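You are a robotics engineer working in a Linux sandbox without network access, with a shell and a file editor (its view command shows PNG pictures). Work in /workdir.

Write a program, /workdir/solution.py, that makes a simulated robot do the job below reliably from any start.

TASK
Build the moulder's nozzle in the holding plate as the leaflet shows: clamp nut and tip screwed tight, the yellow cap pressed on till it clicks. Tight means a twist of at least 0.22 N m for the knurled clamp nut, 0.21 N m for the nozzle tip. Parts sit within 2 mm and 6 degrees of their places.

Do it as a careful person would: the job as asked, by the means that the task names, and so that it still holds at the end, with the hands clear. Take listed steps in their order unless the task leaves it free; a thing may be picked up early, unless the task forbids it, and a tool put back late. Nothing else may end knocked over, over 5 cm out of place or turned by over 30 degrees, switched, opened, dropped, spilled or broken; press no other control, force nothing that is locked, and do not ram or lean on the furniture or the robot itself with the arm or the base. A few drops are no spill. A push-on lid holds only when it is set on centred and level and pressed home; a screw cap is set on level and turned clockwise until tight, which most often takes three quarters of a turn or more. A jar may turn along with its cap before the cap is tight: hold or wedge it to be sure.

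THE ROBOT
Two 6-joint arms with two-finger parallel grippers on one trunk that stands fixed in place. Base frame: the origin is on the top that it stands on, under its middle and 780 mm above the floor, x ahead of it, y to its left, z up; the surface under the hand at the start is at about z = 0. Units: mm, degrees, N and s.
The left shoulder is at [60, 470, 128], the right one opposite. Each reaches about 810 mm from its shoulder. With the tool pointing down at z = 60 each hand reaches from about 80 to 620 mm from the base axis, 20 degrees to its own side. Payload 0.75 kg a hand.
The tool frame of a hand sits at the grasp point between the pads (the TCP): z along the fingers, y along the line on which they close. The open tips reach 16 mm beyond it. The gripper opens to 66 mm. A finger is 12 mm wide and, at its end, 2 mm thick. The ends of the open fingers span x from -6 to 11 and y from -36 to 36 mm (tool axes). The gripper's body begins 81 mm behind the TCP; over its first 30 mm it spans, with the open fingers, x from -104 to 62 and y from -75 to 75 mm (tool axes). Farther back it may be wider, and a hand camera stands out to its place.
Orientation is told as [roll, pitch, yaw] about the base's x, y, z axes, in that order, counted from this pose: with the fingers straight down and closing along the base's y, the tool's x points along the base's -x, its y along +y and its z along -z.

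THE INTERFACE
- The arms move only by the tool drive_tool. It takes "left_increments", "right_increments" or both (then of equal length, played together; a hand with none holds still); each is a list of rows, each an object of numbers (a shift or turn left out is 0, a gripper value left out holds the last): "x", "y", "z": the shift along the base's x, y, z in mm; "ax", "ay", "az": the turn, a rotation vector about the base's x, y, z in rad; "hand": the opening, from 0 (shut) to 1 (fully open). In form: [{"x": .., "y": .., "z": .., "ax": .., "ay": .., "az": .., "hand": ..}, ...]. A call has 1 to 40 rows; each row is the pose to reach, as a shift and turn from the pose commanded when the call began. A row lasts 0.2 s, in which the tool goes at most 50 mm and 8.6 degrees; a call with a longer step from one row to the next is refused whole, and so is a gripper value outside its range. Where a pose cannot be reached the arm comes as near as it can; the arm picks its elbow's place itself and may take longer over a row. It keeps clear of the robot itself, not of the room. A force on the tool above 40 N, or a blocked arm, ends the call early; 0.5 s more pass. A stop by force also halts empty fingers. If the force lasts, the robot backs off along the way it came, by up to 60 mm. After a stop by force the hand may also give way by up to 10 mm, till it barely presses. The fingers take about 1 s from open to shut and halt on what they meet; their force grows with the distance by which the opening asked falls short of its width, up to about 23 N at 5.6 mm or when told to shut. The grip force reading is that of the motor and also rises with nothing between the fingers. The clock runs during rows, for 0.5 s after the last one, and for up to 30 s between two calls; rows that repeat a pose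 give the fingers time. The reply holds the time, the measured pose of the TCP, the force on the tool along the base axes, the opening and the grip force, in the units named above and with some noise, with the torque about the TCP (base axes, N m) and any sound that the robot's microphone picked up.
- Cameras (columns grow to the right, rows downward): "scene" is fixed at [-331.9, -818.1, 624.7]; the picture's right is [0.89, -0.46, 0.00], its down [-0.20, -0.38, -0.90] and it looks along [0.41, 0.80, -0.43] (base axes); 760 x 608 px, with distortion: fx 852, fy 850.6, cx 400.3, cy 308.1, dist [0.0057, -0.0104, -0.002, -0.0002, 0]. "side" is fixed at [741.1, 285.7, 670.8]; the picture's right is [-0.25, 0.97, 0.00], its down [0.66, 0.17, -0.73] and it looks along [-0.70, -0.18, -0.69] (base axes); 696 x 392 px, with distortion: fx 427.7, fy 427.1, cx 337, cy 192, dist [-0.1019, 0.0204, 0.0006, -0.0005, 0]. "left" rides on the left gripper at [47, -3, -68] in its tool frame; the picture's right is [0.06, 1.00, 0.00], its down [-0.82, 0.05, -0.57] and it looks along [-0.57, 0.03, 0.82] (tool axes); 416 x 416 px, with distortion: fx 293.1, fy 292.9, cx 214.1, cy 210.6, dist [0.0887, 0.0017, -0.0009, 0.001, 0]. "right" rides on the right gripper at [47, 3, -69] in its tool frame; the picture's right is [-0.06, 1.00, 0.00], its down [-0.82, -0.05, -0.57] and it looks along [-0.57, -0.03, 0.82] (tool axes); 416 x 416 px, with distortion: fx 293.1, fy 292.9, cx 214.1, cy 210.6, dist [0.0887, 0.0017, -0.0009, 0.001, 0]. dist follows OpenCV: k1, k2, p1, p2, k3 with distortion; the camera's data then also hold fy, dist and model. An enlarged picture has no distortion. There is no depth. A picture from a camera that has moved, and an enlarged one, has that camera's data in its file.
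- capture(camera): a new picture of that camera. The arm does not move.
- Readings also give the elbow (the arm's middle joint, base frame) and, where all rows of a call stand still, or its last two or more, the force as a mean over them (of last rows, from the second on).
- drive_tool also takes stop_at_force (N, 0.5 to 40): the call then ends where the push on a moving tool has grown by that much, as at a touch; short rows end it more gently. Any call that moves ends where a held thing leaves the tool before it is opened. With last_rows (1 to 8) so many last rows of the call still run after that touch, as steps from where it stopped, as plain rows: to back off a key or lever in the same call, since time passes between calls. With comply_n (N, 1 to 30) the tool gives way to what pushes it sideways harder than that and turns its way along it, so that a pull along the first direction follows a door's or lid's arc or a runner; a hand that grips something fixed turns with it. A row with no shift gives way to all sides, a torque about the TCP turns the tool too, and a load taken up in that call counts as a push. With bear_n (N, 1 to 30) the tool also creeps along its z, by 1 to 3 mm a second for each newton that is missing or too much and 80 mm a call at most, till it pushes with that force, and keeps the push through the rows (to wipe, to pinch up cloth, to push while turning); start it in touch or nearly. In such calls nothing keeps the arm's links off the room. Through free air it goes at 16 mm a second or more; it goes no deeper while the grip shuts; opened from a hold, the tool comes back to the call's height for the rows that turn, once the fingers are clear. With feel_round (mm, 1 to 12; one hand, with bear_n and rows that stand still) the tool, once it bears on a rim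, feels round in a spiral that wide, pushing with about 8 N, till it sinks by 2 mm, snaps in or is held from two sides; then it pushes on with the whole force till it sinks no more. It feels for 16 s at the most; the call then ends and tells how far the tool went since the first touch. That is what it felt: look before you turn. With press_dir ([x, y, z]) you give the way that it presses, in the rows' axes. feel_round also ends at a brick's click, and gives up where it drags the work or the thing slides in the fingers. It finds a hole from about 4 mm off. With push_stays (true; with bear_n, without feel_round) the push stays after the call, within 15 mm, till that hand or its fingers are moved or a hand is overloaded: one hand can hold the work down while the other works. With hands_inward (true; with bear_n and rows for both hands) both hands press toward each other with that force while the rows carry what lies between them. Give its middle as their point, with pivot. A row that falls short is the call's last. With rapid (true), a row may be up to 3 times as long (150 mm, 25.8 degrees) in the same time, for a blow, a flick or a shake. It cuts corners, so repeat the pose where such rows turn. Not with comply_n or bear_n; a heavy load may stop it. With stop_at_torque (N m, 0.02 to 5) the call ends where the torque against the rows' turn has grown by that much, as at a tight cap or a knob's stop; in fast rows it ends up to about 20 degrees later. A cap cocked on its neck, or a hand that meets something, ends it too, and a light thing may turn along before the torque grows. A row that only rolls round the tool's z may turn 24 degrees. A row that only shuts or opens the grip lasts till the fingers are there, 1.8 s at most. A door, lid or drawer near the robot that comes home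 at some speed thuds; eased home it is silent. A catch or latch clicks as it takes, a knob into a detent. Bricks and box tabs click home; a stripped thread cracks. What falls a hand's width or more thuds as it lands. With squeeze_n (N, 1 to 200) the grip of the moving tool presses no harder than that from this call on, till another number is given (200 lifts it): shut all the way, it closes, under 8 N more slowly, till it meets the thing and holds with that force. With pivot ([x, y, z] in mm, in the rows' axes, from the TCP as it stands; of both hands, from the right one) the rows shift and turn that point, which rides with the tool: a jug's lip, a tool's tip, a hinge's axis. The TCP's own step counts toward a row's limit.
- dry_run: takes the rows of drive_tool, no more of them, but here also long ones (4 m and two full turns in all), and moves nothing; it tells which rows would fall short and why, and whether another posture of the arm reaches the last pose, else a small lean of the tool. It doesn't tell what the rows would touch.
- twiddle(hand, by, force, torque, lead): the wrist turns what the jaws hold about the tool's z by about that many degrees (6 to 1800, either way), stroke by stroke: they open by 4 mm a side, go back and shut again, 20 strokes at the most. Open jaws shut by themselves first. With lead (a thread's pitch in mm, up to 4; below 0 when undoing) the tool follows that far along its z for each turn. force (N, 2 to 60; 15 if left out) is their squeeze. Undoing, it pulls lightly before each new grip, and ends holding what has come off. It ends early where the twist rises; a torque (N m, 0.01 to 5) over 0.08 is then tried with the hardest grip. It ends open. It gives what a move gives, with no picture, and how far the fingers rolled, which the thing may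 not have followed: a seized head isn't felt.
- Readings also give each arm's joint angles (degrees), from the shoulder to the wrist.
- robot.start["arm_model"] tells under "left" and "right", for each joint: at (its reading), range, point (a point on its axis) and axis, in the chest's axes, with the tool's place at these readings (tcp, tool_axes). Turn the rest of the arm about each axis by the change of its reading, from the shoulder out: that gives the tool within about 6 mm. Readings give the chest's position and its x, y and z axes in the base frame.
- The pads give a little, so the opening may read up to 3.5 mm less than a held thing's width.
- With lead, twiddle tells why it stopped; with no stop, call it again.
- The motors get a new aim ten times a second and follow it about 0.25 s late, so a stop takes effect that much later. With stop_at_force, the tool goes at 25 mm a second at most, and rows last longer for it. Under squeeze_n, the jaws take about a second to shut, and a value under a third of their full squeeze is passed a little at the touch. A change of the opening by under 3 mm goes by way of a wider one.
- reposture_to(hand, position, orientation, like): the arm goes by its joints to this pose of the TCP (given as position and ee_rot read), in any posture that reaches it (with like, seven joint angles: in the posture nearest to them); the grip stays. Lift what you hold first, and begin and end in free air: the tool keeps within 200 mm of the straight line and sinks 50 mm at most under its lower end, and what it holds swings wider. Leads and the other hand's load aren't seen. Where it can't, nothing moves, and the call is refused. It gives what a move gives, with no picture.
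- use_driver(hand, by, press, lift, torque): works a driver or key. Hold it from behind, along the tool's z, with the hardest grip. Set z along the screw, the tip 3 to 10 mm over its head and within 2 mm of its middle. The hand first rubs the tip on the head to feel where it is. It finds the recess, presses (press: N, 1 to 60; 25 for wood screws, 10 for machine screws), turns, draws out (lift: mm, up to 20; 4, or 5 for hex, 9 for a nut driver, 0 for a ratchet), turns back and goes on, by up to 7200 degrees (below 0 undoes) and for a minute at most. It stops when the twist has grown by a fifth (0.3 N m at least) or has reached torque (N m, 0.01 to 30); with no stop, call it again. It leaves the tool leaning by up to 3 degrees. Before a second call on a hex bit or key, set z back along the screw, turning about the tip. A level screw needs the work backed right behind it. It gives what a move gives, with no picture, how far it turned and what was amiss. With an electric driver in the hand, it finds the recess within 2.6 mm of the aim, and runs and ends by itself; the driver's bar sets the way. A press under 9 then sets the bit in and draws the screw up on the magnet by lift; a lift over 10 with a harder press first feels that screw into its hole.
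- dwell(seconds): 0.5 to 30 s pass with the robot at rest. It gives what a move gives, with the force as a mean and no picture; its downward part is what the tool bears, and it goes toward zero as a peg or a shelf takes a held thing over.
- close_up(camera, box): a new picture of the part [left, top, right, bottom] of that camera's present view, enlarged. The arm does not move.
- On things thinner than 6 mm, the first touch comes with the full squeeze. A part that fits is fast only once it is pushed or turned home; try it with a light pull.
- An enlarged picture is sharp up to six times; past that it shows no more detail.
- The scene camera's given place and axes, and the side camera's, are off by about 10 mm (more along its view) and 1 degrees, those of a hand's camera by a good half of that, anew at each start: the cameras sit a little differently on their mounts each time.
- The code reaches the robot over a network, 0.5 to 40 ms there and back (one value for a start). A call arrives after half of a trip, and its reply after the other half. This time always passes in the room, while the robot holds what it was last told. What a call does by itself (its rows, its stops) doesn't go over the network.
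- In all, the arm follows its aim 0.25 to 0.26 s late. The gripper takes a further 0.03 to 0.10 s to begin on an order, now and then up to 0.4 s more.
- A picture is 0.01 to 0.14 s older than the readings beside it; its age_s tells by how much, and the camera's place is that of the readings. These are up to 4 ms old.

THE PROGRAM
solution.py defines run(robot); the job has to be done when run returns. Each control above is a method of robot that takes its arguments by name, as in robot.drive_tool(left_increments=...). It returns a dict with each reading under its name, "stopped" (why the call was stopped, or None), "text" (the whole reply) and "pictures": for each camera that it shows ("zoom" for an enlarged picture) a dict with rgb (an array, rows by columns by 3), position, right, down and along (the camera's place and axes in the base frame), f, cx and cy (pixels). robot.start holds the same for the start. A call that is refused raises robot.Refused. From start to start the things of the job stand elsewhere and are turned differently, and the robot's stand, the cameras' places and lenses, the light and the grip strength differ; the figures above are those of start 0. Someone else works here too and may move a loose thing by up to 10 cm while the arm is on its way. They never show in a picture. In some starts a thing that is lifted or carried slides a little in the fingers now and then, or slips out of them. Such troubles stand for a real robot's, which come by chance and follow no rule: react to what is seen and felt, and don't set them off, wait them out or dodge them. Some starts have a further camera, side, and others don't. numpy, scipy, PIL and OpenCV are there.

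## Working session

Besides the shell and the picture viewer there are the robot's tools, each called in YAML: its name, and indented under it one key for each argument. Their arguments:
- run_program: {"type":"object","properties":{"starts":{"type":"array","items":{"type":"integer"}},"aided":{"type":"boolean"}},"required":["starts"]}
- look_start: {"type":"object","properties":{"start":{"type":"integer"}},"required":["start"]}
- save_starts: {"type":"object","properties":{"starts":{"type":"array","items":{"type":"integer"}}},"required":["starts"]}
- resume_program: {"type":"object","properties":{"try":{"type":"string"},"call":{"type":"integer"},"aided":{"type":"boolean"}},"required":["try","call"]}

Start 0 reads:
t: 0.0
left_position: [286.6, 305.1, 324.5]
left_ee_rot: [0.4, 0.4, 0.0]
left_force: [0.2, -0.3, 0.7]
left_torque: [-0.03, 0.01, -0.03]
left_grip_width: 66.2
left_finger_force: 0.1
left_joint angles: [36.0, -11.9, 0.0, 84.4, 0.0, 108.2, 36.0]
left_elbow: [58.0, 471.1, 432.9]
right_position: [289.2, 2.4, 215.5]
right_ee_rot: [-0.9, 0.4, 0.1]
right_force: [1.7, 1.9, 1.2]
right_torque: [-0.01, 0.04, 0.02]
right_grip_width: 66.0
right_finger_force: 0.1
right_joint angles: [64.1, 43.5, 0.0, 24.9, 0.0, 112.6, 64.0]
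right_elbow: [166.7, -244.4, 304.6]
chest position: [-0.1, -0.0, 128.1]
chest axes: [[1.0, -0.0002, 0.0], [0.0002, 1.0, 0.0], [0.0, 0.0, 1.0]]
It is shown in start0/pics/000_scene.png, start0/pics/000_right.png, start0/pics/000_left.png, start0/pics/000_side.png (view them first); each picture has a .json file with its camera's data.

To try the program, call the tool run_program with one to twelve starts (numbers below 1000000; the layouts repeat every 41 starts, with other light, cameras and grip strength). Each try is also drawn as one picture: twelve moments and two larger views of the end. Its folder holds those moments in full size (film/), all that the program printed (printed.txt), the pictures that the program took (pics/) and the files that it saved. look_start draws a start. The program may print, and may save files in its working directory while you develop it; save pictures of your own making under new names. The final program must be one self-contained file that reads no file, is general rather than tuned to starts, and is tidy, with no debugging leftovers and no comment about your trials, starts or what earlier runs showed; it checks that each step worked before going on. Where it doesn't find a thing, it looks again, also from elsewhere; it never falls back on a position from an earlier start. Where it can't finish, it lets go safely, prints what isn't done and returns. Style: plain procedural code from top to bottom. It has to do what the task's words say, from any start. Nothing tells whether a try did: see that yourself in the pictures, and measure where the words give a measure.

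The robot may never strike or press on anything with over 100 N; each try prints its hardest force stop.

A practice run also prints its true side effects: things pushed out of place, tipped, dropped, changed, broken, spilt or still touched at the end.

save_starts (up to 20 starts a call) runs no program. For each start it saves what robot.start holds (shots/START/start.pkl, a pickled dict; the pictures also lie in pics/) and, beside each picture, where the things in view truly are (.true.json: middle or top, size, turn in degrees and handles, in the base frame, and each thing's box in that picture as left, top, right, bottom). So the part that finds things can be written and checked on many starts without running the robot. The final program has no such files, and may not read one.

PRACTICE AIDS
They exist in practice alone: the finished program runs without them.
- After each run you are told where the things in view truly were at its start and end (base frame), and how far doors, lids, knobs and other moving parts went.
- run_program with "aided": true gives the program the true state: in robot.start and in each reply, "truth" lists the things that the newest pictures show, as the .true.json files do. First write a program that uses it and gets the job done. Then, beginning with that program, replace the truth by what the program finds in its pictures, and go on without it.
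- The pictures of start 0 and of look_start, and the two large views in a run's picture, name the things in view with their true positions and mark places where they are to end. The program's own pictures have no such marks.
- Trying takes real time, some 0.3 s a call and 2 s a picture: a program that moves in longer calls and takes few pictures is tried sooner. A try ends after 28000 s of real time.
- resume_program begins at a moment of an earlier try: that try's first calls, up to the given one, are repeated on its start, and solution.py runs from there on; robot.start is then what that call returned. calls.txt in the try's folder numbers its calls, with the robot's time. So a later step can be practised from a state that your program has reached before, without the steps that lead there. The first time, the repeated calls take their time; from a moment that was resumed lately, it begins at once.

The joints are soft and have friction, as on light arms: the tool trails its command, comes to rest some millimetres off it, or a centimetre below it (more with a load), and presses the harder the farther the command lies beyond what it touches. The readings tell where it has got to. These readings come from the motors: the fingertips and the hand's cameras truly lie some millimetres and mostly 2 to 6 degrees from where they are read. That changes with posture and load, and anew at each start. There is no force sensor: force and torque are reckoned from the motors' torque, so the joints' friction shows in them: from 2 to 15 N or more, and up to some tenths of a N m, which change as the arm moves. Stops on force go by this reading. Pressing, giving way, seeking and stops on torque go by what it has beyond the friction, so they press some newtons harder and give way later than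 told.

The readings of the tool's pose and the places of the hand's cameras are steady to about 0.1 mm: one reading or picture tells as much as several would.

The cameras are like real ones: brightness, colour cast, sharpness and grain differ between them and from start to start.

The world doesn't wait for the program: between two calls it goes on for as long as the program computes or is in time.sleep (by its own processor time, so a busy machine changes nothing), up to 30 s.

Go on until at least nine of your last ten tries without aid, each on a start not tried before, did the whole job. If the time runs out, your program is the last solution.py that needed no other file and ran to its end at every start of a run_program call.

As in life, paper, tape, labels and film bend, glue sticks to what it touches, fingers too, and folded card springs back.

```bash
cd /workdir; ls -laR . | head -50; cat start0/pics/*.json; nproc; free -g; python3 -c "import cv2, scipy, numpy; print(cv2.__version__, scipy.__version__, numpy.__version__)"
```

```text
.:
total 16
drwxr-xr-x  4 agent agent 4096 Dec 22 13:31 .
drwxr-xr-x 22 root  root  4096 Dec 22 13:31 ..
drwxr-xr-x  2 agent agent 4096 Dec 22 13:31 pics
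drwxr-xr-x  3 agent agent 4096 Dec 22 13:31 start0

./pics:
total 8
drwxr-xr-x 2 agent agent 4096 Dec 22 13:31 .
drwxr-xr-x 4 agent agent 4096 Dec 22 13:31 ..

./start0:
total 12
drwxr-xr-x 3 agent agent 4096 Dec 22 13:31 .
drwxr-xr-x 4 agent agent 4096 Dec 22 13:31 ..
drwxr-xr-x 2 agent agent 4096 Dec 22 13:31 pics

./start0/pics:
total 1404
drwxr-xr-x 2 agent agent   4096 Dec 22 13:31 .
drwxr-xr-x 3 agent agent   4096 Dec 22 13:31 ..
-rw-r--r-- 1 agent agent    271 Jan  1  1970 000_left.json
-rw-r--r-- 1 agent agent 219691 Jan  1  1970 000_left.png
-rw-r--r-- 1 agent agent    269 Jan  1  1970 000_right.json
-rw-r--r-- 1 agent agent 221009 Jan  1  1970 000_right.png
-rw-r--r-- 1 agent agent    276 Jan  1  1970 000_scene.json
-rw-r--r-- 1 agent agent 586904 Jan  1  1970 000_scene.png
-rw-r--r-- 1 agent agent    272 Jan  1  1970 000_side.json
-rw-r--r-- 1 agent agent 379009 Jan  1  1970 000_side.png
{"position": [240.2, 301.7, 393.5], "right": [-0.0581, 0.9983, 0.0064], "down": [0.8211, 0.0441, 0.569], "along": [0.5678, 0.0382, -0.8222], "f": 293.1, "cx": 214.1, "cy": 210.6, "fy": 292.9, "dist": [0.0887, 0.0017, -0.0009, 0.001, 0], "model": "radial", "age_s": 0.032}{"position": [242.7, 6.8, 284.5], "right": [0.06, 0.9981, -0.016], "down": [0.8206, -0.0402, 0.5701], "along": [0.5683, -0.0473, -0.8214], "f": 293.1, "cx": 214.1, "cy": 210.6, "fy": 292.9, "dist": [0.0887, 0.0017, -0.0009, 0.001, 0], "model": "radial", "age_s": 0.038}{"position": [-331.9, -818.1, 624.7], "right": [0.8891, -0.4577, 0.0], "down": [-0.1978, -0.3843, -0.9018], "along": [0.4128, 0.8018, -0.4322], "f": 852.0, "cx": 400.3, "cy": 308.1, "fy": 850.6, "dist": [0.0057, -0.0104, -0.002, -0.0002, 0], "model": "radial", "age_s": 0.078}{"position": [741.1, 285.7, 670.8], "right": [-0.2488, 0.9686, 0.0], "down":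 [0.6644, 0.1707, -0.7276], "along": [-0.7048, -0.181, -0.686], "f": 427.7, "cx": 337.0, "cy": 192.0, "fy": 427.1, "dist": [-0.1019, 0.0204, 0.0006, -0.0005, 0], "model": "radial", "age_s": 0.064}2
               total        used        free      shared  buff/cache   available
Mem:               3           0           3           0           0           3
Swap:              0           0           0
4.12.0 1.16.1 2.3.5
```

View /workdir/start0/pics/000_scene.png

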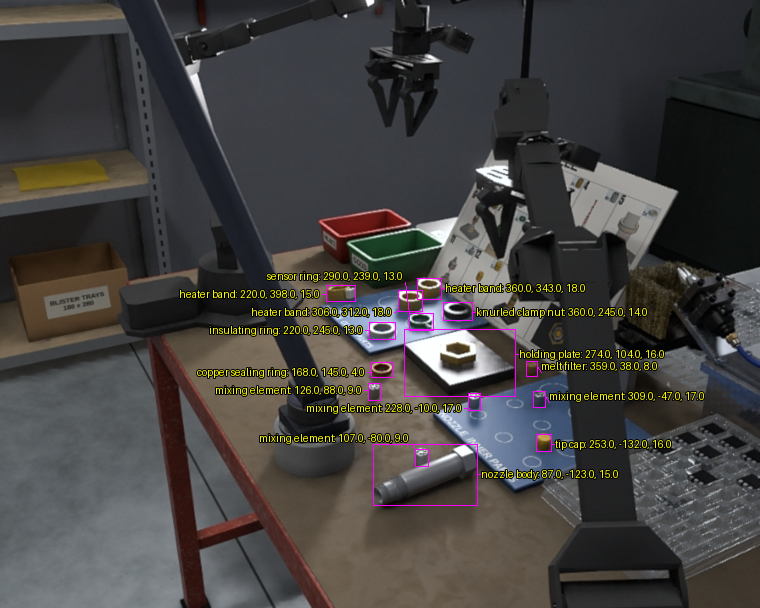

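View /workdir/start0/pics/000_right.png

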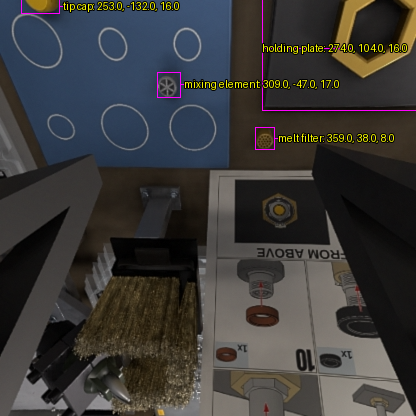

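View /workdir/start0/pics/000_left.png

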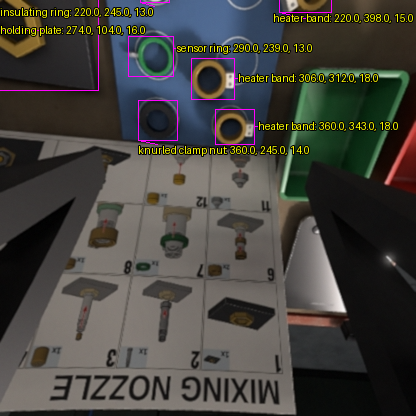

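View /workdir/start0/pics/000_side.png

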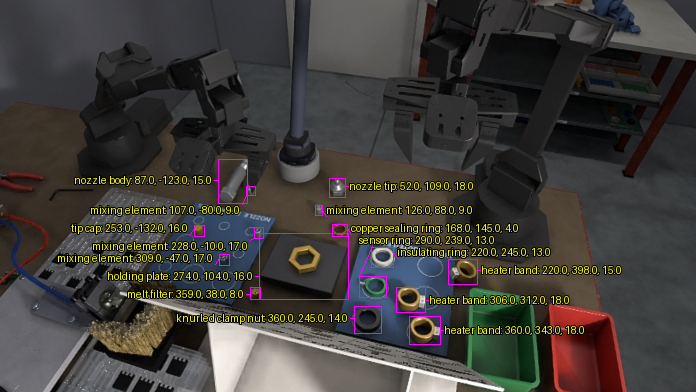

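save_starts:
  starts: [0,1,2,3,4,5,6,7,8,9,10,11,12,13,14,15,16,17,18,19]

```text
shots/0: start.pkl, pics/000_scene.true.json, pics/000_right.true.json, pics/000_left.true.json, pics/000_side.true.json
shots/1: start.pkl, pics/000_scene.true.json, pics/000_right.true.json, pics/000_left.true.json, pics/000_side.true.json
shots/2: start.pkl, pics/000_scene.true.json, pics/000_right.true.json, pics/000_left.true.json, pics/000_side.true.json
shots/3: start.pkl, pics/000_scene.true.json, pics/000_right.true.json, pics/000_left.true.json, pics/000_side.true.json
shots/4: start.pkl, pics/000_scene.true.json, pics/000_right.true.json, pics/000_left.true.json, pics/000_side.true.json
shots/5: start.pkl, pics/000_scene.true.json, pics/000_right.true.json, pics/000_left.true.json, pics/000_side.true.json
shots/6: start.pkl, pics/000_scene.true.json, pics/000_right.true.json, pics/000_left.true.json, pics/000_side.true.json
shots/7: start.pkl, pics/000_scene.true.json, pics/000_right.true.json, pics/000_left.true.json, pics/000_side.true.json
shots/8: start.pkl, pics/000_scene.true.json, pics/000_right.true.json, pics/000_left.true.json, pics/000_side.true.json
shots/9: start.pkl, pics/000_scene.true.json, pics/000_right.true.json, pics/000_left.true.json, pics/000_side.true.json
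shots/10: start.pkl, pics/000_scene.true.json, pics/000_right.true.json, pics/000_left.true.json, pics/000_side.true.json
shots/11: start.pkl, pics/000_scene.true.json, pics/000_right.true.json, pics/000_left.true.json, pics/000_side.true.json
shots/12: start.pkl, pics/000_scene.true.json, pics/000_right.true.json, pics/000_left.true.json, pics/000_side.true.json
shots/13: start.pkl, pics/000_scene.true.json, pics/000_right.true.json, pics/000_left.true.json, pics/000_side.true.json
shots/14: start.pkl, pics/000_scene.true.json, pics/000_right.true.json, pics/000_left.true.json, pics/000_side.true.json
shots/15: start.pkl, pics/000_scene.true.json, pics/000_right.true.json, pics/000_left.true.json, pics/000_side.true.json
shots/16: start.pkl, pics/000_scene.true.json, pics/000_right.true.json, pics/000_left.true.json, pics/000_side.true.json
shots/17: start.pkl, pics/000_scene.true.json, pics/000_right.true.json, pics/000_left.true.json, pics/000_side.true.json
shots/18: start.pkl, pics/000_scene.true.json, pics/000_right.true.json, pics/000_left.true.json, pics/000_side.true.json
shots/19: start.pkl, pics/000_scene.true.json, pics/000_right.true.json, pics/000_left.true.json, pics/000_side.true.json
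```

```bash
cd /workdir; ls -R shots | head -40; cat shots/0/pics/*side.true.json; python3 -c "
import pickle
d=pickle.load(open('shots/0/start.pkl','rb'))
for k,v in d.items():
    if k=='pictures':
        for c,p in v.items(): print(c,{a:(b if a!='rgb' else b.shape) for a,b in p.items()})
    else: print(k,':',v)
"
```

```text
shots:
0
1
10
11
12
13
14
15
16
17
18
19
2
3
4
5
6
7
8
9

shots/0:
pics
start.pkl

shots/0/pics:
000_left.json
000_left.png
000_left.true.json
000_right.json
000_right.png
000_right.true.json
000_scene.json
000_scene.png
000_scene.true.json
000_side.json
000_side.png
000_side.true.json

{"time_s": 0.0, "things": [{"name": "holding plate", "centre": [274.0, 104.0, 16.0], "size": [140.0, 110.0, 32.0], "yaw": -91.0, "tilt": 0, "foot_top_z": [0.0, 32.0], "box": [259, 233, 348, 299]}, {"name": "nozzle body", "centre": [87.0, -123.0, 15.0], "size": [32.0, 37.0, 128.0], "yaw": 94.0, "tilt": 91, "foot_top_z": [-11.0, 40.0], "box": [218, 159, 247, 203]}, {"name": "melt filter", "centre": [359.0, 38.0, 8.0], "size": [16.0, 16.0, 16.0], "yaw": -89.0, "tilt": 0, "foot_top_z": [0.0, 16.0], "box": [250, 287, 260, 299]}, {"name": "mixing element", "centre": [107.0, -80.0, 9.0], "size": [16.0, 16.0, 18.0], "yaw": 68.0, "tilt": 0, "foot_top_z": [0.0, 18.0], "box": [246, 186, 255, 195]}, {"name": "mixing element", "centre": [309.0, -47.0, 17.0], "size": [16.0, 16.0, 18.0], "yaw": -1.0, "tilt": 0, "foot_top_z": [8.0, 26.0], "box": [219, 254, 229, 265]}, {"name": "mixing element", "centre": [228.0, -10.0, 17.0], "size": [16.0, 16.0, 18.0], "yaw": -16.0, "tilt": 0, "foot_top_z": [8.0, 26.0], "box": [254, 227, 263, 238]}, {"name": "mixing element", "centre": [126.0, 88.0, 9.0], "size": [16.0, 16.0, 18.0], "yaw": -11.0, "tilt": 0, "foot_top_z": [0.0, 18.0], "box": [315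, 205, 322, 215]}, {"name": "insulating ring", "centre": [220.0, 245.0, 13.0], "size": [42.0, 40.0, 9.0], "yaw": -90.0, "tilt": 0, "foot_top_z": [8.0, 17.0], "box": [371, 247, 393, 267]}, {"name": "heater band", "centre": [220.0, 398.0, 15.0], "size": [40.0, 48.0, 20.0], "yaw": -149.0, "tilt": 14, "foot_top_z": [-2.0, 32.0], "box": [448, 259, 477, 284]}, {"name": "heater band", "centre": [306.0, 312.0, 18.0], "size": [40.0, 48.0, 20.0], "yaw": 3.0, "tilt": 0, "foot_top_z": [8.0, 28.0], "box": [396, 287, 425, 312]}, {"name": "sensor ring", "centre": [290.0, 239.0, 13.0], "size": [38.0, 48.0, 9.0], "yaw": 180.0, "tilt": 0, "foot_top_z": [8.0, 17.0], "box": [359, 276, 386, 297]}, {"name": "heater band", "centre": [360.0, 343.0, 18.0], "size": [40.0, 48.0, 20.0], "yaw": 0.0, "tilt": 0, "foot_top_z": [8.0, 28.0], "box": [409, 316, 440, 344]}, {"name": "copper sealing ring", "centre": [168.0, 145.0, 4.0], "size": [30.0, 29.0, 8.0], "yaw": 142.0, "tilt": 0, "foot_top_z": [0.0, 8.0], "box": [332, 224, 347, 236]}, {"name": "knurled clamp nut", "centre": [360.0, 245.0, 14.0], "size": [46.0, 44.0, 12.0], "yaw": -90.0, "tilt": 0, "foot_top_z": [8.0, 20.0], "box": [354, 306, 381, 333]}, {"name": "nozzle tip", "centre": [52.0, 109.0, 18.0], "size": [32.0, 37.0, 36.0], "yaw": -101.0, "tilt": 0, "foot_top_z": [0.0, 36.0], "box": [329, 178, 345, 197]}, {"name": "tip cap", "centre": [253.0, -132.0, 16.0], "size": [18.0, 18.0, 15.0], "yaw": -16.0, "tilt": 0, "foot_top_z": [8.0, 23.0], "box": [194, 225, 204, 236]}]}stopped : None
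text : t: 0.0
left_position: [286.6, 305.1, 324.5]
left_ee_rot: [0.4, 0.4, 0.0]
left_force: [0.2, -0.3, 0.7]
left_torque: [-0.03, 0.01, -0.03]
left_grip_width: 66.2
left_finger_force: 0.1
left_joint angles: [36.0, -11.9, 0.0, 84.4, 0.0, 108.2, 36.0]
left_elbow: [58.0, 471.1, 432.9]
right_position: [289.2, 2.4, 215.5]
right_ee_rot: [-0.9, 0.4, 0.1]
right_force: [1.7, 1.9, 1.2]
right_torque: [-0.01, 0.04, 0.02]
right_grip_width: 66.0
right_finger_force: 0.1
right_joint angles: [64.1, 43.5, 0.0, 24.9, 0.0, 112.6, 64.0]
right_elbow: [166.7, -244.4, 304.6]
chest position: [-0.1, -0.0, 128.1]
chest axes: [[1.0, -0.0002, 0.0], [0.0002, 1.0, 0.0], [0.0, 0.0, 1.0]]
t : 0.0
left_position : [286.6, 305.1, 324.5]
left_ee_rot : [0.4, 0.4, 0.0]
left_force : [0.2, -0.3, 0.7]
left_torque : [-0.03, 0.01, -0.03]
left_grip_width : 66.2
left_finger_force : 0.1
left_joint angles : [36.0, -11.9, 0.0, 84.4, 0.0, 108.2, 36.0]
left_elbow : [58.0, 471.1, 432.9]
right_position : [289.2, 2.4, 215.5]
right_ee_rot : [-0.9, 0.4, 0.1]
right_force : [1.7, 1.9, 1.2]
right_torque : [-0.01, 0.04, 0.02]
right_grip_width : 66.0
right_finger_force : 0.1
right_joint angles : [64.1, 43.5, 0.0, 24.9, 0.0, 112.6, 64.0]
right_elbow : [166.7, -244.4, 304.6]
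chest position : [-0.1, -0.0, 128.1]
chest axes : [[1.0, -0.0002, 0.0], [0.0002, 1.0, 0.0], [0.0, 0.0, 1.0]]
scene {'position': array([-331.9, -818.1,  624.7]), 'right': array([ 0.8891, -0.4577,  0.    ]), 'down': array([-0.1978, -0.3843, -0.9018]), 'along': array([ 0.4128,  0.8018, -0.4322]), 'f': 852.0, 'cx': 400.3, 'cy': 308.1, 'fy': 850.6, 'dist': array([ 0.0057, -0.0104, -0.002 , -0.0002,  0.    ]), 'model': 'radial', 'age_s': 0.078, 'rgb': (608, 760, 3)}
right {'position': array([242.7,   6.8, 284.5]), 'right': array([ 0.06  ,  0.9981, -0.016 ]), 'down': array([ 0.8206, -0.0402,  0.5701]), 'along': array([ 0.5683, -0.0473, -0.8214]), 'f': 293.1, 'cx': 214.1, 'cy': 210.6, 'fy': 292.9, 'dist': array([ 0.0887,  0.0017, -0.0009,  0.001 ,  0.    ]), 'model': 'radial', 'age_s': 0.038, 'rgb': (416, 416, 3)}
left {'position': array([240.2, 301.7, 393.5]), 'right': array([-0.0581,  0.9983,  0.0064]), 'down': array([0.8211, 0.0441, 0.569 ]), 'along': array([ 0.5678,  0.0382, -0.8222]), 'f': 293.1, 'cx': 214.1, 'cy': 210.6, 'fy': 292.9, 'dist': array([ 0.0887,  0.0017, -0.0009,  0.001 ,  0.    ]), 'model': 'radial', 'age_s': 0.032, 'rgb': (416, 416, 3)}
side {'position': array([741.1, 285.7, 670.8]), 'right': array([-0.2488,  0.9686,  0.    ]), 'down': array([ 0.6644,  0.1707, -0.7276]), 'along': array([-0.7048, -0.181 , -0.686 ]), 'f': 427.7, 'cx': 337.0, 'cy': 192.0, 'fy': 427.1, 'dist': array([-0.1019,  0.0204,  0.0006, -0.0005,  0.    ]), 'model': 'radial', 'age_s': 0.064, 'rgb': (392, 696, 3)}
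arm_model : {'left': {'at': [36.0, -11.95, 0.0, 84.4, 0.0, 108.15, 35.96], 'range': [[-175.0, 175.0], [-104.0, 70.0], [0.0, 0.0], [2.0, 178.0], [-175.0, 175.0], [-105.0, 126.0], [-175.0, 175.0]], 'point': [[60.0, 470.0, -48.0], [60.0, 470.0, 0.0], [60.0, 470.0, 0.0], [56.9, 472.3, 305.9], [211.1, 360.2, 366.2], [288.3, 304.1, 396.3], [287.4, 304.8, 291.6]], 'axis': [[0.0, 0.0, -1.0], [0.5878, 0.809, 0.0], [0.0, 0.0, 0.0], [0.5878, 0.809, 0.0], [-0.7713, 0.5605, -0.3015], [0.5878, 0.809, 0.0], [0.0085, -0.0062, 0.9999]], 'slides': [False, False, False, False, False, False, False], 'tcp': [286.6, 305.4, 196.6], 'tool_axes': [[-1.0, -0.0001, 0.0077], [-0.0001, 1.0, 0.0062], [-0.0077, 0.0062, -1.0]]}, 'right': {'at': [64.11, 43.49, 0.0, 24.88, 0.04, 112.62, 63.98], 'range': [[-175.0, 175.0], [-104.0, 70.0], [0.0, 0.0], [2.0, 178.0], [-175.0, 175.0], [-105.0, 126.0], [-175.0, 175.0]], 'point': [[60.0, -470.0, -48.0], [60.0, -470.0, 0.0], [60.0, -470.0, 0.0], [169.0, -245.4, 176.7], [250.2, -78.1, 250.4], [290.8, 5.5, 287.3], [290.0, 3.9, 182.6]], 'axis': [[0.0, 0.0, 1.0], [-0.8996, 0.4367, 0.0], [0.0, 0.0, 0.0], [-0.8996, 0.4367, 0.0], [0.4059, 0.8362, 0.3687], [-0.8997, 0.4365, 0.0006], [-0.0081, -0.0153, -0.9999]], 'slides': [False, False, False, False, False, False, False], 'tcp': [289.3, 2.4, 87.6], 'tool_axes': [[-1.0, -0.0016, 0.0073], [-0.0017, 0.9999, -0.0153], [-0.0073, -0.0153, -0.9999]]}}
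```

save_starts:
  starts: [20,21,22,23,24,25,26,27,28,29,30,31,32,33,34,35,36,37,38,39]

```text
shots/20: start.pkl, pics/000_scene.true.json, pics/000_right.true.json, pics/000_left.true.json, pics/000_side.true.json
shots/21: start.pkl, pics/000_scene.true.json, pics/000_right.true.json, pics/000_left.true.json, pics/000_side.true.json
shots/22: start.pkl, pics/000_scene.true.json, pics/000_right.true.json, pics/000_left.true.json, pics/000_side.true.json
shots/23: start.pkl, pics/000_scene.true.json, pics/000_right.true.json, pics/000_left.true.json, pics/000_side.true.json
shots/24: start.pkl, pics/000_scene.true.json, pics/000_right.true.json, pics/000_left.true.json, pics/000_side.true.json
shots/25: start.pkl, pics/000_scene.true.json, pics/000_right.true.json, pics/000_left.true.json, pics/000_side.true.json
shots/26: start.pkl, pics/000_scene.true.json, pics/000_right.true.json, pics/000_left.true.json, pics/000_side.true.json
shots/27: start.pkl, pics/000_scene.true.json, pics/000_right.true.json, pics/000_left.true.json, pics/000_side.true.json
shots/28: start.pkl, pics/000_scene.true.json, pics/000_right.true.json, pics/000_left.true.json, pics/000_side.true.json
shots/29: start.pkl, pics/000_scene.true.json, pics/000_right.true.json, pics/000_left.true.json, pics/000_side.true.json
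shots/30: start.pkl, pics/000_scene.true.json, pics/000_right.true.json, pics/000_left.true.json, pics/000_side.true.json
shots/31: start.pkl, pics/000_scene.true.json, pics/000_right.true.json, pics/000_left.true.json, pics/000_side.true.json
shots/32: start.pkl, pics/000_scene.true.json, pics/000_right.true.json, pics/000_left.true.json, pics/000_side.true.json
shots/33: start.pkl, pics/000_scene.true.json, pics/000_right.true.json, pics/000_left.true.json, pics/000_side.true.json
shots/34: start.pkl, pics/000_scene.true.json, pics/000_right.true.json, pics/000_left.true.json, pics/000_side.true.json
shots/35: start.pkl, pics/000_scene.true.json, pics/000_right.true.json, pics/000_left.true.json, pics/000_side.true.json
shots/36: start.pkl, pics/000_scene.true.json, pics/000_right.true.json, pics/000_left.true.json, pics/000_side.true.json
shots/37: start.pkl, pics/000_scene.true.json, pics/000_right.true.json, pics/000_left.true.json, pics/000_side.true.json
shots/38: start.pkl, pics/000_scene.true.json, pics/000_right.true.json, pics/000_left.true.json, pics/000_side.true.json
shots/39: start.pkl, pics/000_scene.true.json, pics/000_right.true.json, pics/000_left.true.json, pics/000_side.true.json
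```

save_starts:
  starts: [40,41,42,43,82,83]

```text
shots/40: start.pkl, pics/000_scene.true.json, pics/000_right.true.json, pics/000_left.true.json, pics/000_side.true.json
shots/41: start.pkl, pics/000_scene.true.json, pics/000_right.true.json, pics/000_left.true.json, pics/000_side.true.json
shots/42: start.pkl, pics/000_scene.true.json, pics/000_right.true.json, pics/000_left.true.json, pics/000_side.true.json
shots/43: start.pkl, pics/000_scene.true.json, pics/000_right.true.json, pics/000_left.true.json, pics/000_side.true.json
shots/82: start.pkl, pics/000_scene.true.json, pics/000_right.true.json, pics/000_left.true.json, pics/000_side.true.json
shots/83: start.pkl, pics/000_scene.true.json, pics/000_right.true.json, pics/000_left.true.json, pics/000_side.true.json
```

```bash
cd /workdir; mkdir -p dev; cat > dev/truth.py <<'E'
import json,glob,sys
def things(s):
    out=[]
    for f in sorted(glob.glob(f'/workdir/shots/{s}/pics/*.true.json')):
        for t in json.load(open(f))['things']:
            if not any(o['name']==t['name'] and o['centre']==t['centre'] for o in out):
                out.append(t)
    return out
if __name__=='__main__':
    for s in sys.argv[1:]:
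        print('start',s)
        for t in sorted(things(s),key=lambda t:t['name']):
            print('  ',{k:v for k,v in t.items() if k!='box'})
E
python3 dev/truth.py 1 2 41; python3 -c "
from PIL import Image
im=Image.new('RGB',(760*2,608*2))
for i,s in enumerate([1,2,3,4]):
    im.paste(Image.open(f'shots/{s}/pics/000_scene.png'),(760*(i%2),608*(i//2)))
im.save('dev/m1.png')
"
```

```text
start 1
   {'name': 'copper sealing ring', 'centre': [295.0, -119.0, 12.0], 'size': [30.0, 29.0, 8.0], 'yaw': 58.0, 'tilt': 0, 'foot_top_z': [8.0, 16.0]}
   {'name': 'heater band', 'centre': [216.0, 243.0, 18.0], 'size': [40.0, 48.0, 20.0], 'yaw': 0.0, 'tilt': 0, 'foot_top_z': [8.0, 28.0]}
   {'name': 'heater band', 'centre': [288.0, 243.0, 18.0], 'size': [40.0, 48.0, 20.0], 'yaw': 0.0, 'tilt': 0, 'foot_top_z': [8.0, 28.0]}
   {'name': 'heater band', 'centre': [350.0, 262.0, 18.0], 'size': [40.0, 48.0, 20.0], 'yaw': 113.0, 'tilt': 0, 'foot_top_z': [8.0, 28.0]}
   {'name': 'holding plate', 'centre': [261.0, 5.0, 16.0], 'size': [140.0, 110.0, 32.0], 'yaw': -93.0, 'tilt': 0, 'foot_top_z': [0.0, 32.0]}
   {'name': 'insulating ring', 'centre': [216.0, 169.0, 13.0], 'size': [42.0, 40.0, 9.0], 'yaw': 164.0, 'tilt': 0, 'foot_top_z': [8.0, 17.0]}
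   {'name': 'knurled clamp nut', 'centre': [360.0, 145.0, 14.0], 'size': [46.0, 44.0, 12.0], 'yaw': -90.0, 'tilt': 0, 'foot_top_z': [8.0, 20.0]}
   {'name': 'melt filter', 'centre': [175.0, 45.0, 8.0], 'size': [16.0, 16.0, 16.0], 'yaw': 126.0, 'tilt': 0, 'foot_top_z': [0.0, 16.0]}
   {'name': 'mixing element', 'centre': [189.0, -125.0, 17.0], 'size': [16.0, 16.0, 18.0], 'yaw': -90.0, 'tilt': 0, 'foot_top_z': [8.0, 26.0]}
   {'name': 'mixing element', 'centre': [259.0, -229.0, 17.0], 'size': [16.0, 16.0, 18.0], 'yaw': -90.0, 'tilt': 0, 'foot_top_z': [8.0, 26.0]}
   {'name': 'mixing element', 'centre': [364.0, -24.0, 9.0], 'size': [16.0, 16.0, 18.0], 'yaw': 71.0, 'tilt': 0, 'foot_top_z': [0.0, 18.0]}
   {'name': 'mixing element', 'centre': [135.0, 120.0, 9.0], 'size': [16.0, 16.0, 18.0], 'yaw': -79.0, 'tilt': 0, 'foot_top_z': [0.0, 18.0]}
   {'name': 'nozzle body', 'centre': [350.0, -130.0, 72.0], 'size': [32.0, 37.0, 128.0], 'yaw': -90.0, 'tilt': 0, 'foot_top_z': [8.0, 136.0]}
   {'name': 'nozzle tip', 'centre': [70.0, -214.0, 18.0], 'size': [32.0, 37.0, 36.0], 'yaw': 24.0, 'tilt': 0, 'foot_top_z': [0.0, 36.0]}
   {'name': 'sensor ring', 'centre': [301.0, 126.0, 13.0], 'size': [38.0, 48.0, 9.0], 'yaw': -174.0, 'tilt': 0, 'foot_top_z': [8.0, 17.0]}
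   {'name': 'tip cap', 'centre': [175.0, -48.0, 8.0], 'size': [18.0, 18.0, 15.0], 'yaw': 83.0, 'tilt': 0, 'foot_top_z': [0.0, 15.0]}
start 2
   {'name': 'copper sealing ring', 'centre': [74.0, 109.0, 4.0], 'size': [30.0, 29.0, 8.0], 'yaw': 47.0, 'tilt': 0, 'foot_top_z': [0.0, 8.0]}
   {'name': 'heater band', 'centre': [229.0, 350.0, 10.0], 'size': [40.0, 48.0, 20.0], 'yaw': 174.0, 'tilt': 0, 'foot_top_z': [0.0, 20.0]}
   {'name': 'heater band', 'centre': [288.0, 243.0, 18.0], 'size': [40.0, 48.0, 20.0], 'yaw': 0.0, 'tilt': 0, 'foot_top_z': [8.0, 28.0]}
   {'name': 'heater band', 'centre': [218.0, 230.0, 18.0], 'size': [40.0, 48.0, 20.0], 'yaw': 154.0, 'tilt': 0, 'foot_top_z': [8.0, 28.0]}
   {'name': 'holding plate', 'centre': [249.0, 1.0, 16.0], 'size': [140.0, 110.0, 32.0], 'yaw': -28.0, 'tilt': 0, 'foot_top_z': [0.0, 32.0]}
   {'name': 'insulating ring', 'centre': [220.0, 145.0, 13.0], 'size': [42.0, 40.0, 9.0], 'yaw': -90.0, 'tilt': 0, 'foot_top_z': [8.0, 17.0]}
   {'name': 'knurled clamp nut', 'centre': [360.0, 145.0, 14.0], 'size': [46.0, 44.0, 12.0], 'yaw': -90.0, 'tilt': 0, 'foot_top_z': [8.0, 20.0]}
   {'name': 'melt filter', 'centre': [121.0, 142.0, 8.0], 'size': [16.0, 16.0, 16.0], 'yaw': 40.0, 'tilt': 0, 'foot_top_z': [0.0, 16.0]}
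   {'name': 'mixing element', 'centre': [298.0, -221.0, 17.0], 'size': [16.0, 16.0, 18.0], 'yaw': -107.0, 'tilt': 0, 'foot_top_z': [8.0, 26.0]}
   {'name': 'mixing element', 'centre': [357.0, -136.0, 17.0], 'size': [16.0, 16.0, 18.0], 'yaw': -117.0, 'tilt': 0, 'foot_top_z': [8.0, 26.0]}
   {'name': 'mixing element', 'centre': [152.0, -251.0, 8.0], 'size': [16.0, 16.0, 18.0], 'yaw': 93.0, 'tilt': 90, 'foot_top_z': [-3.0, 19.0]}
   {'name': 'mixing element', 'centre': [386.0, -198.0, 17.0], 'size': [16.0, 16.0, 18.0], 'yaw': -55.0, 'tilt': 0, 'foot_top_z': [8.0, 26.0]}
   {'name': 'nozzle body', 'centre': [280.0, -153.0, 72.0], 'size': [32.0, 37.0, 128.0], 'yaw': -108.0, 'tilt': 0, 'foot_top_z': [8.0, 136.0]}
   {'name': 'nozzle tip', 'centre': [80.0, -112.0, 18.0], 'size': [32.0, 37.0, 36.0], 'yaw': 103.0, 'tilt': 0, 'foot_top_z': [0.0, 36.0]}
   {'name': 'sensor ring', 'centre': [290.0, 139.0, 13.0], 'size': [38.0, 48.0, 9.0], 'yaw': 180.0, 'tilt': 0, 'foot_top_z': [8.0, 17.0]}
   {'name': 'tip cap', 'centre': [366.0, -60.0, 8.0], 'size': [18.0, 18.0, 15.0], 'yaw': 42.0, 'tilt': 0, 'foot_top_z': [0.0, 15.0]}
start 41
   {'name': 'copper sealing ring', 'centre': [168.0, 145.0, 4.0], 'size': [30.0, 29.0, 8.0], 'yaw': 142.0, 'tilt': 0, 'foot_top_z': [0.0, 8.0]}
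   {'name': 'heater band', 'centre': [220.0, 398.0, 15.0], 'size': [40.0, 48.0, 20.0], 'yaw': -149.0, 'tilt': 14, 'foot_top_z': [-2.0, 32.0]}
   {'name': 'heater band', 'centre': [306.0, 312.0, 18.0], 'size': [40.0, 48.0, 20.0], 'yaw': 3.0, 'tilt': 0, 'foot_top_z': [8.0, 28.0]}
   {'name': 'heater band', 'centre': [360.0, 343.0, 18.0], 'size': [40.0, 48.0, 20.0], 'yaw': 0.0, 'tilt': 0, 'foot_top_z': [8.0, 28.0]}
   {'name': 'holding plate', 'centre': [274.0, 104.0, 16.0], 'size': [140.0, 110.0, 32.0], 'yaw': -91.0, 'tilt': 0, 'foot_top_z': [0.0, 32.0]}
   {'name': 'insulating ring', 'centre': [220.0, 245.0, 13.0], 'size': [42.0, 40.0, 9.0], 'yaw': -90.0, 'tilt': 0, 'foot_top_z': [8.0, 17.0]}
   {'name': 'knurled clamp nut', 'centre': [360.0, 245.0, 14.0], 'size': [46.0, 44.0, 12.0], 'yaw': -90.0, 'tilt': 0, 'foot_top_z': [8.0, 20.0]}
   {'name': 'melt filter', 'centre': [359.0, 38.0, 8.0], 'size': [16.0, 16.0, 16.0], 'yaw': -89.0, 'tilt': 0, 'foot_top_z': [0.0, 16.0]}
   {'name': 'mixing element', 'centre': [107.0, -80.0, 9.0], 'size': [16.0, 16.0, 18.0], 'yaw': 68.0, 'tilt': 0, 'foot_top_z': [0.0, 18.0]}
   {'name': 'mixing element', 'centre': [309.0, -47.0, 17.0], 'size': [16.0, 16.0, 18.0], 'yaw': -1.0, 'tilt': 0, 'foot_top_z': [8.0, 26.0]}
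   {'name': 'mixing element', 'centre': [228.0, -10.0, 17.0], 'size': [16.0, 16.0, 18.0], 'yaw': -16.0, 'tilt': 0, 'foot_top_z': [8.0, 26.0]}
   {'name': 'mixing element', 'centre': [126.0, 88.0, 9.0], 'size': [16.0, 16.0, 18.0], 'yaw': -11.0, 'tilt': 0, 'foot_top_z': [0.0, 18.0]}
   {'name': 'nozzle body', 'centre': [87.0, -123.0, 15.0], 'size': [32.0, 37.0, 128.0], 'yaw': 94.0, 'tilt': 91, 'foot_top_z': [-11.0, 40.0]}
   {'name': 'nozzle tip', 'centre': [52.0, 109.0, 18.0], 'size': [32.0, 37.0, 36.0], 'yaw': -101.0, 'tilt': 0, 'foot_top_z': [0.0, 36.0]}
   {'name': 'sensor ring', 'centre': [290.0, 239.0, 13.0], 'size': [38.0, 48.0, 9.0], 'yaw': 180.0, 'tilt': 0, 'foot_top_z': [8.0, 17.0]}
   {'name': 'tip cap', 'centre': [253.0, -132.0, 16.0], 'size': [18.0, 18.0, 15.0], 'yaw': -16.0, 'tilt': 0, 'foot_top_z': [8.0, 23.0]}
```

View /workdir/dev/m1.png

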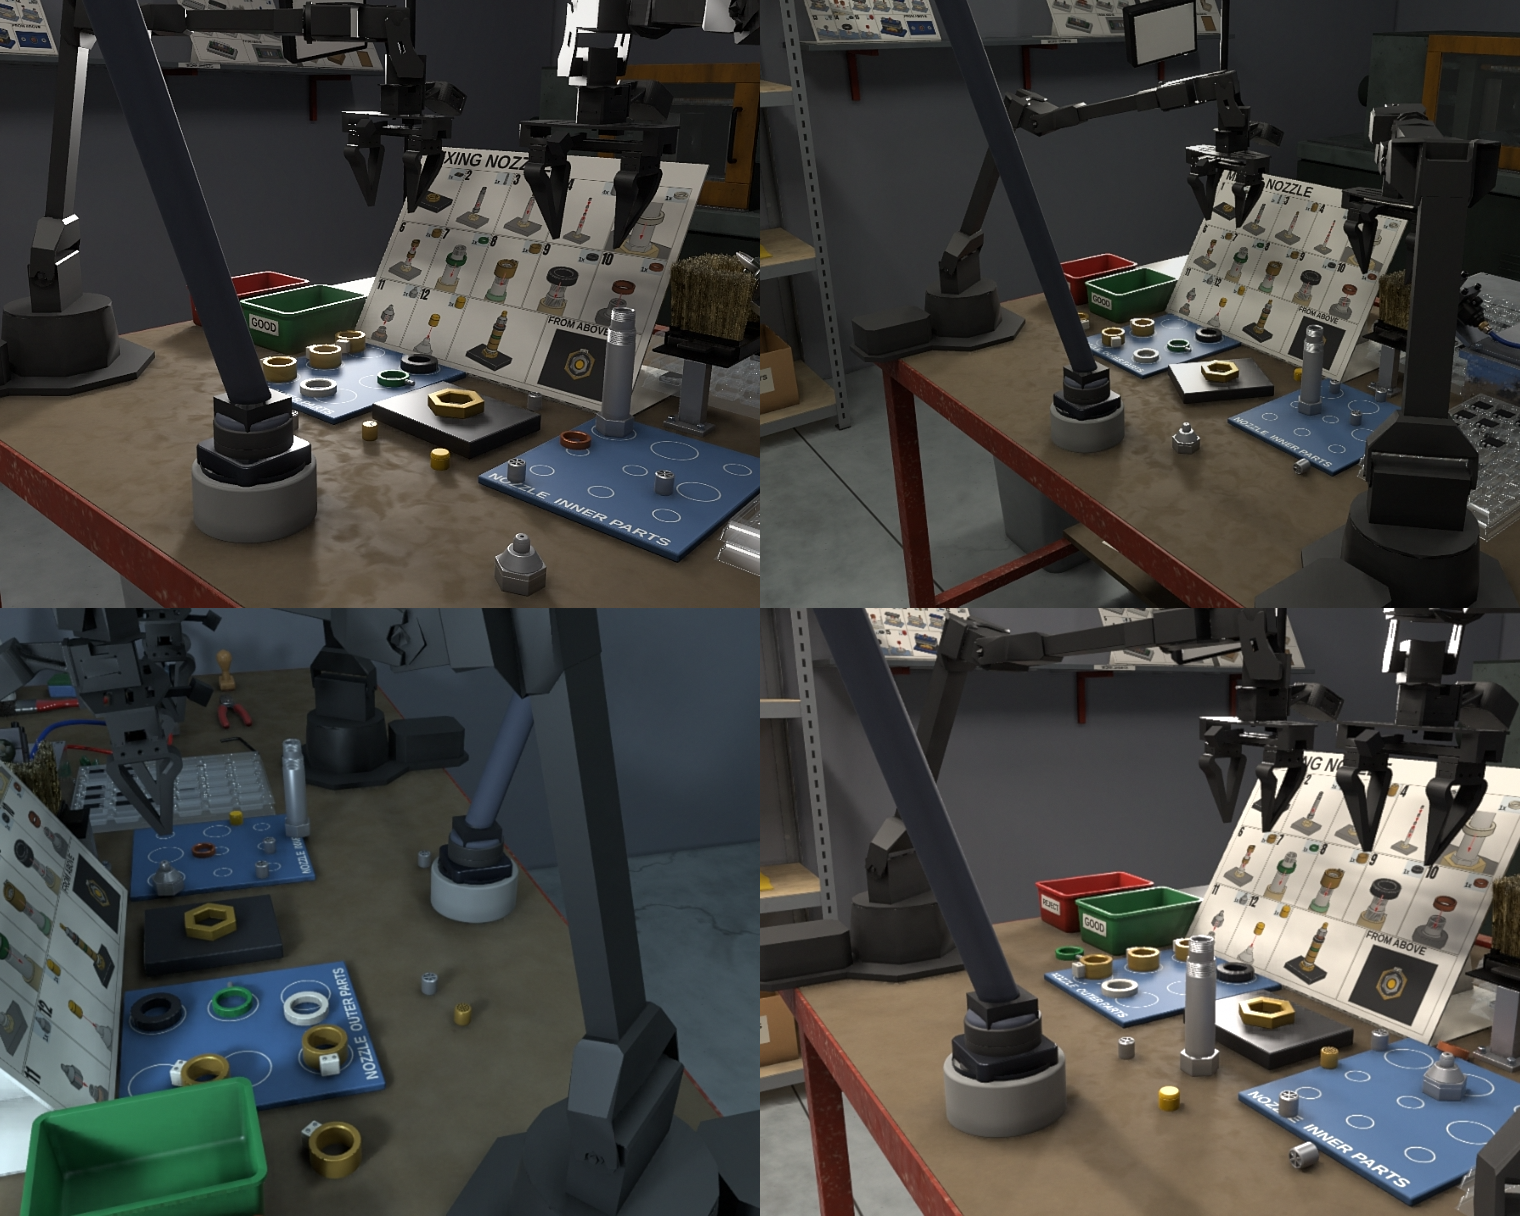

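```bash
cd /workdir; cat > dev/stats.py <<'E'
import sys; sys.path.insert(0,'dev')
from truth import things
import pickle, numpy as np
import collections
D=collections.defaultdict(list)
for s in range(41):
    T=things(s)
    d=pickle.load(open(f'shots/{s}/start.pkl','rb'))
    pl=[t for t in T if t['name']=='holding plate']
    print(s,len(T),'plate',pl[0]['centre'][:2],pl[0]['yaw'],'| tilted:',[(t['name'],t['tilt'],t['centre']) for t in T if t['tilt']>2], 'side' in d['pictures'])
    for t in T: D[t['name']].append(t['centre'])
for k,v in D.items():
    v=np.array(v); print(k,len(v),v.min(0),v.max(0))
E
python3 dev/stats.py
cat > solution.py <<'E'
def run(robot):
    for b in ([400,140,560,268],[500,140,660,268],[560,150,720,278],[370,220,530,348],[470,230,630,358],[540,240,700,368],[350,280,510,408],[450,290,610,418],[500,300,660,428]):
        robot.close_up(camera="scene", box=b)
E
```

```text
0 16 plate [274.0, 104.0] -91.0 | tilted: [('nozzle body', 91, [87.0, -123.0, 15.0]), ('heater band', 14, [220.0, 398.0, 15.0])] True
1 16 plate [261.0, 5.0] -93.0 | tilted: [] True
2 16 plate [249.0, 1.0] -28.0 | tilted: [('mixing element', 90, [152.0, -251.0, 8.0])] True
3 16 plate [302.0, 14.0] -180.0 | tilted: [] True
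4 16 plate [285.0, 0.0] -90.0 | tilted: [('mixing element', 90, [149.0, -203.0, 8.0]), ('copper sealing ring', 25, [398.0, -143.0, 10.0])] True
5 16 plate [285.0, 100.0] -90.0 | tilted: [] True
6 16 plate [279.0, 102.0] -89.0 | tilted: [('mixing element', 90, [415.0, -38.0, 8.0]), ('mixing element', 90, [405.0, -81.0, 8.0]), ('nozzle tip', 21, [161.0, -139.0, 23.0])] True
7 16 plate [285.0, 0.0] -90.0 | tilted: [('mixing element', 90, [156.0, -183.0, 8.0]), ('mixing element', 90, [406.0, -161.0, 8.0])] True
8 16 plate [316.0, 1.0] 92.0 | tilted: [] True
9 16 plate [285.0, 0.0] -90.0 | tilted: [('nozzle tip', 19, [154.0, -233.0, 22.0])] True
10 16 plate [302.0, 3.0] -89.0 | tilted: [] True
11 16 plate [313.0, 5.0] -92.0 | tilted: [('nozzle body', 91, [89.0, -119.0, 15.0]), ('heater band', 16, [217.0, 297.0, 15.0])] True
12 16 plate [285.0, 0.0] -90.0 | tilted: [('nozzle body', 91, [95.0, -190.0, 15.0]), ('copper sealing ring', 25, [409.0, -150.0, 10.0])] True
13 16 plate [231.0, -3.0] 5.0 | tilted: [('mixing element', 90, [409.0, -182.0, 8.0]), ('heater band', 14, [216.0, 303.0, 14.0])] True
14 16 plate [285.0, 0.0] -90.0 | tilted: [('nozzle body', 71, [436.0, -280.0, 38.0])] True
15 16 plate [279.0, 4.0] -93.0 | tilted: [('nozzle body', 12, [414.0, -146.0, 69.0])] True
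16 16 plate [282.0, 10.0] -90.0 | tilted: [('nozzle tip', 19, [404.0, -190.0, 23.0]), ('tip cap', 89, [158.0, -215.0, 9.0])] True
17 16 plate [285.0, 100.0] -90.0 | tilted: [('nozzle body', 73, [435.0, -190.0, 33.0])] True
18 16 plate [285.0, 200.0] -90.0 | tilted: [('nozzle body', 37, [445.0, -64.0, 61.0])] True
19 16 plate [277.0, -6.0] -88.0 | tilted: [('mixing element', 90, [409.0, -221.0, 8.0]), ('copper sealing ring', 19, [161.0, -268.0, 8.0]), ('nozzle tip', 17, [157.0, -182.0, 22.0])] True
20 16 plate [317.0, 0.0] -92.0 | tilted: [('mixing element', 90, [188.0, -76.0, 8.0])] TrueTraceback (most recent call last):
  File "/workdir/dev/stats.py", line 10, in <module>
    print(s,len(T),'plate',pl[0]['centre'][:2],pl[0]['yaw'],'| tilted:',[(t['name'],t['tilt'],t['centre']) for t in T if t['tilt']>2], 'side' in d['pictures'])
                                                                                                                         ~^^^^^^^^
KeyError: 'tilt'
```

run_program:
  starts: [1]

```text
start 1: the program ran to its end; ended at 0 s after 9 calls; force stops 0; side effects: none; picture: runs/004_start1/film.png
truly, at the start (base frame, mm): holding plate middle [261.0, 5.0, 16.0], turned -93.0 degrees; nozzle body middle [350.0, -130.0, 72.0], turned -90.0 degrees; melt filter middle [175.0, 45.0, 8.0], turned 126.0 degrees; mixing element middle [189.0, -125.0, 17.0], turned -90.0 degrees; mixing element middle [259.0, -229.0, 17.0], turned -90.0 degrees; mixing element middle [364.0, -24.0, 9.0], turned 71.0 degrees; mixing element middle [135.0, 120.0, 9.0], turned -79.0 degrees; insulating ring middle [216.0, 169.0, 13.0], turned 164.0 degrees; heater band middle [216.0, 243.0, 18.0], turned 0.0 degrees; heater band middle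 [288.0, 243.0, 18.0], turned 0.0 degrees; sensor ring middle [301.0, 126.0, 13.0], turned -174.0 degrees; heater band middle [350.0, 262.0, 18.0], turned 113.0 degrees; copper sealing ring middle [295.0, -119.0, 12.0], turned 58.0 degrees; knurled clamp nut middle [360.0, 145.0, 14.0], turned -90.0 degrees; nozzle tip middle [70.0, -214.0, 18.0], turned 24.0 degrees; tip cap middle [175.0, -48.0, 8.0], turned 83.0 degrees
truly, at the end (base frame, mm): holding plate middle [261.0, 5.0, 16.0], turned -93.0 degrees; nozzle body middle [350.0, -130.0, 72.0], turned -90.0 degrees; melt filter middle [175.0, 45.0, 8.0], turned 126.0 degrees; mixing element middle [189.0, -125.0, 17.0], turned -90.0 degrees; mixing element middle [259.0, -229.0, 17.0], turned -90.0 degrees; mixing element middle [364.0, -24.0, 9.0], turned 71.0 degrees; mixing element middle [135.0, 120.0, 9.0], turned -79.0 degrees; insulating ring middle [216.0, 169.0, 13.0], turned 164.0 degrees; heater band middle [216.0, 243.0, 18.0], turned 0.0 degrees; heater band middle [288.0, 243.0, 18.0], turned 0.0 degrees; sensor ring middle [301.0, 126.0, 13.0], turned -174.0 degrees; heater band middle [350.0, 262.0, 18.0], turned 113.0 degrees; copper sealing ring middle [295.0, -119.0, 12.0], turned 58.0 degrees; knurled clamp nut middle [360.0, 145.0, 14.0], turned -90.0 degrees; nozzle tip middle [70.0, -214.0, 18.0], turned 24.0 degrees; tip cap middle [175.0, -48.0, 8.0], turned 83.0 degrees
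```

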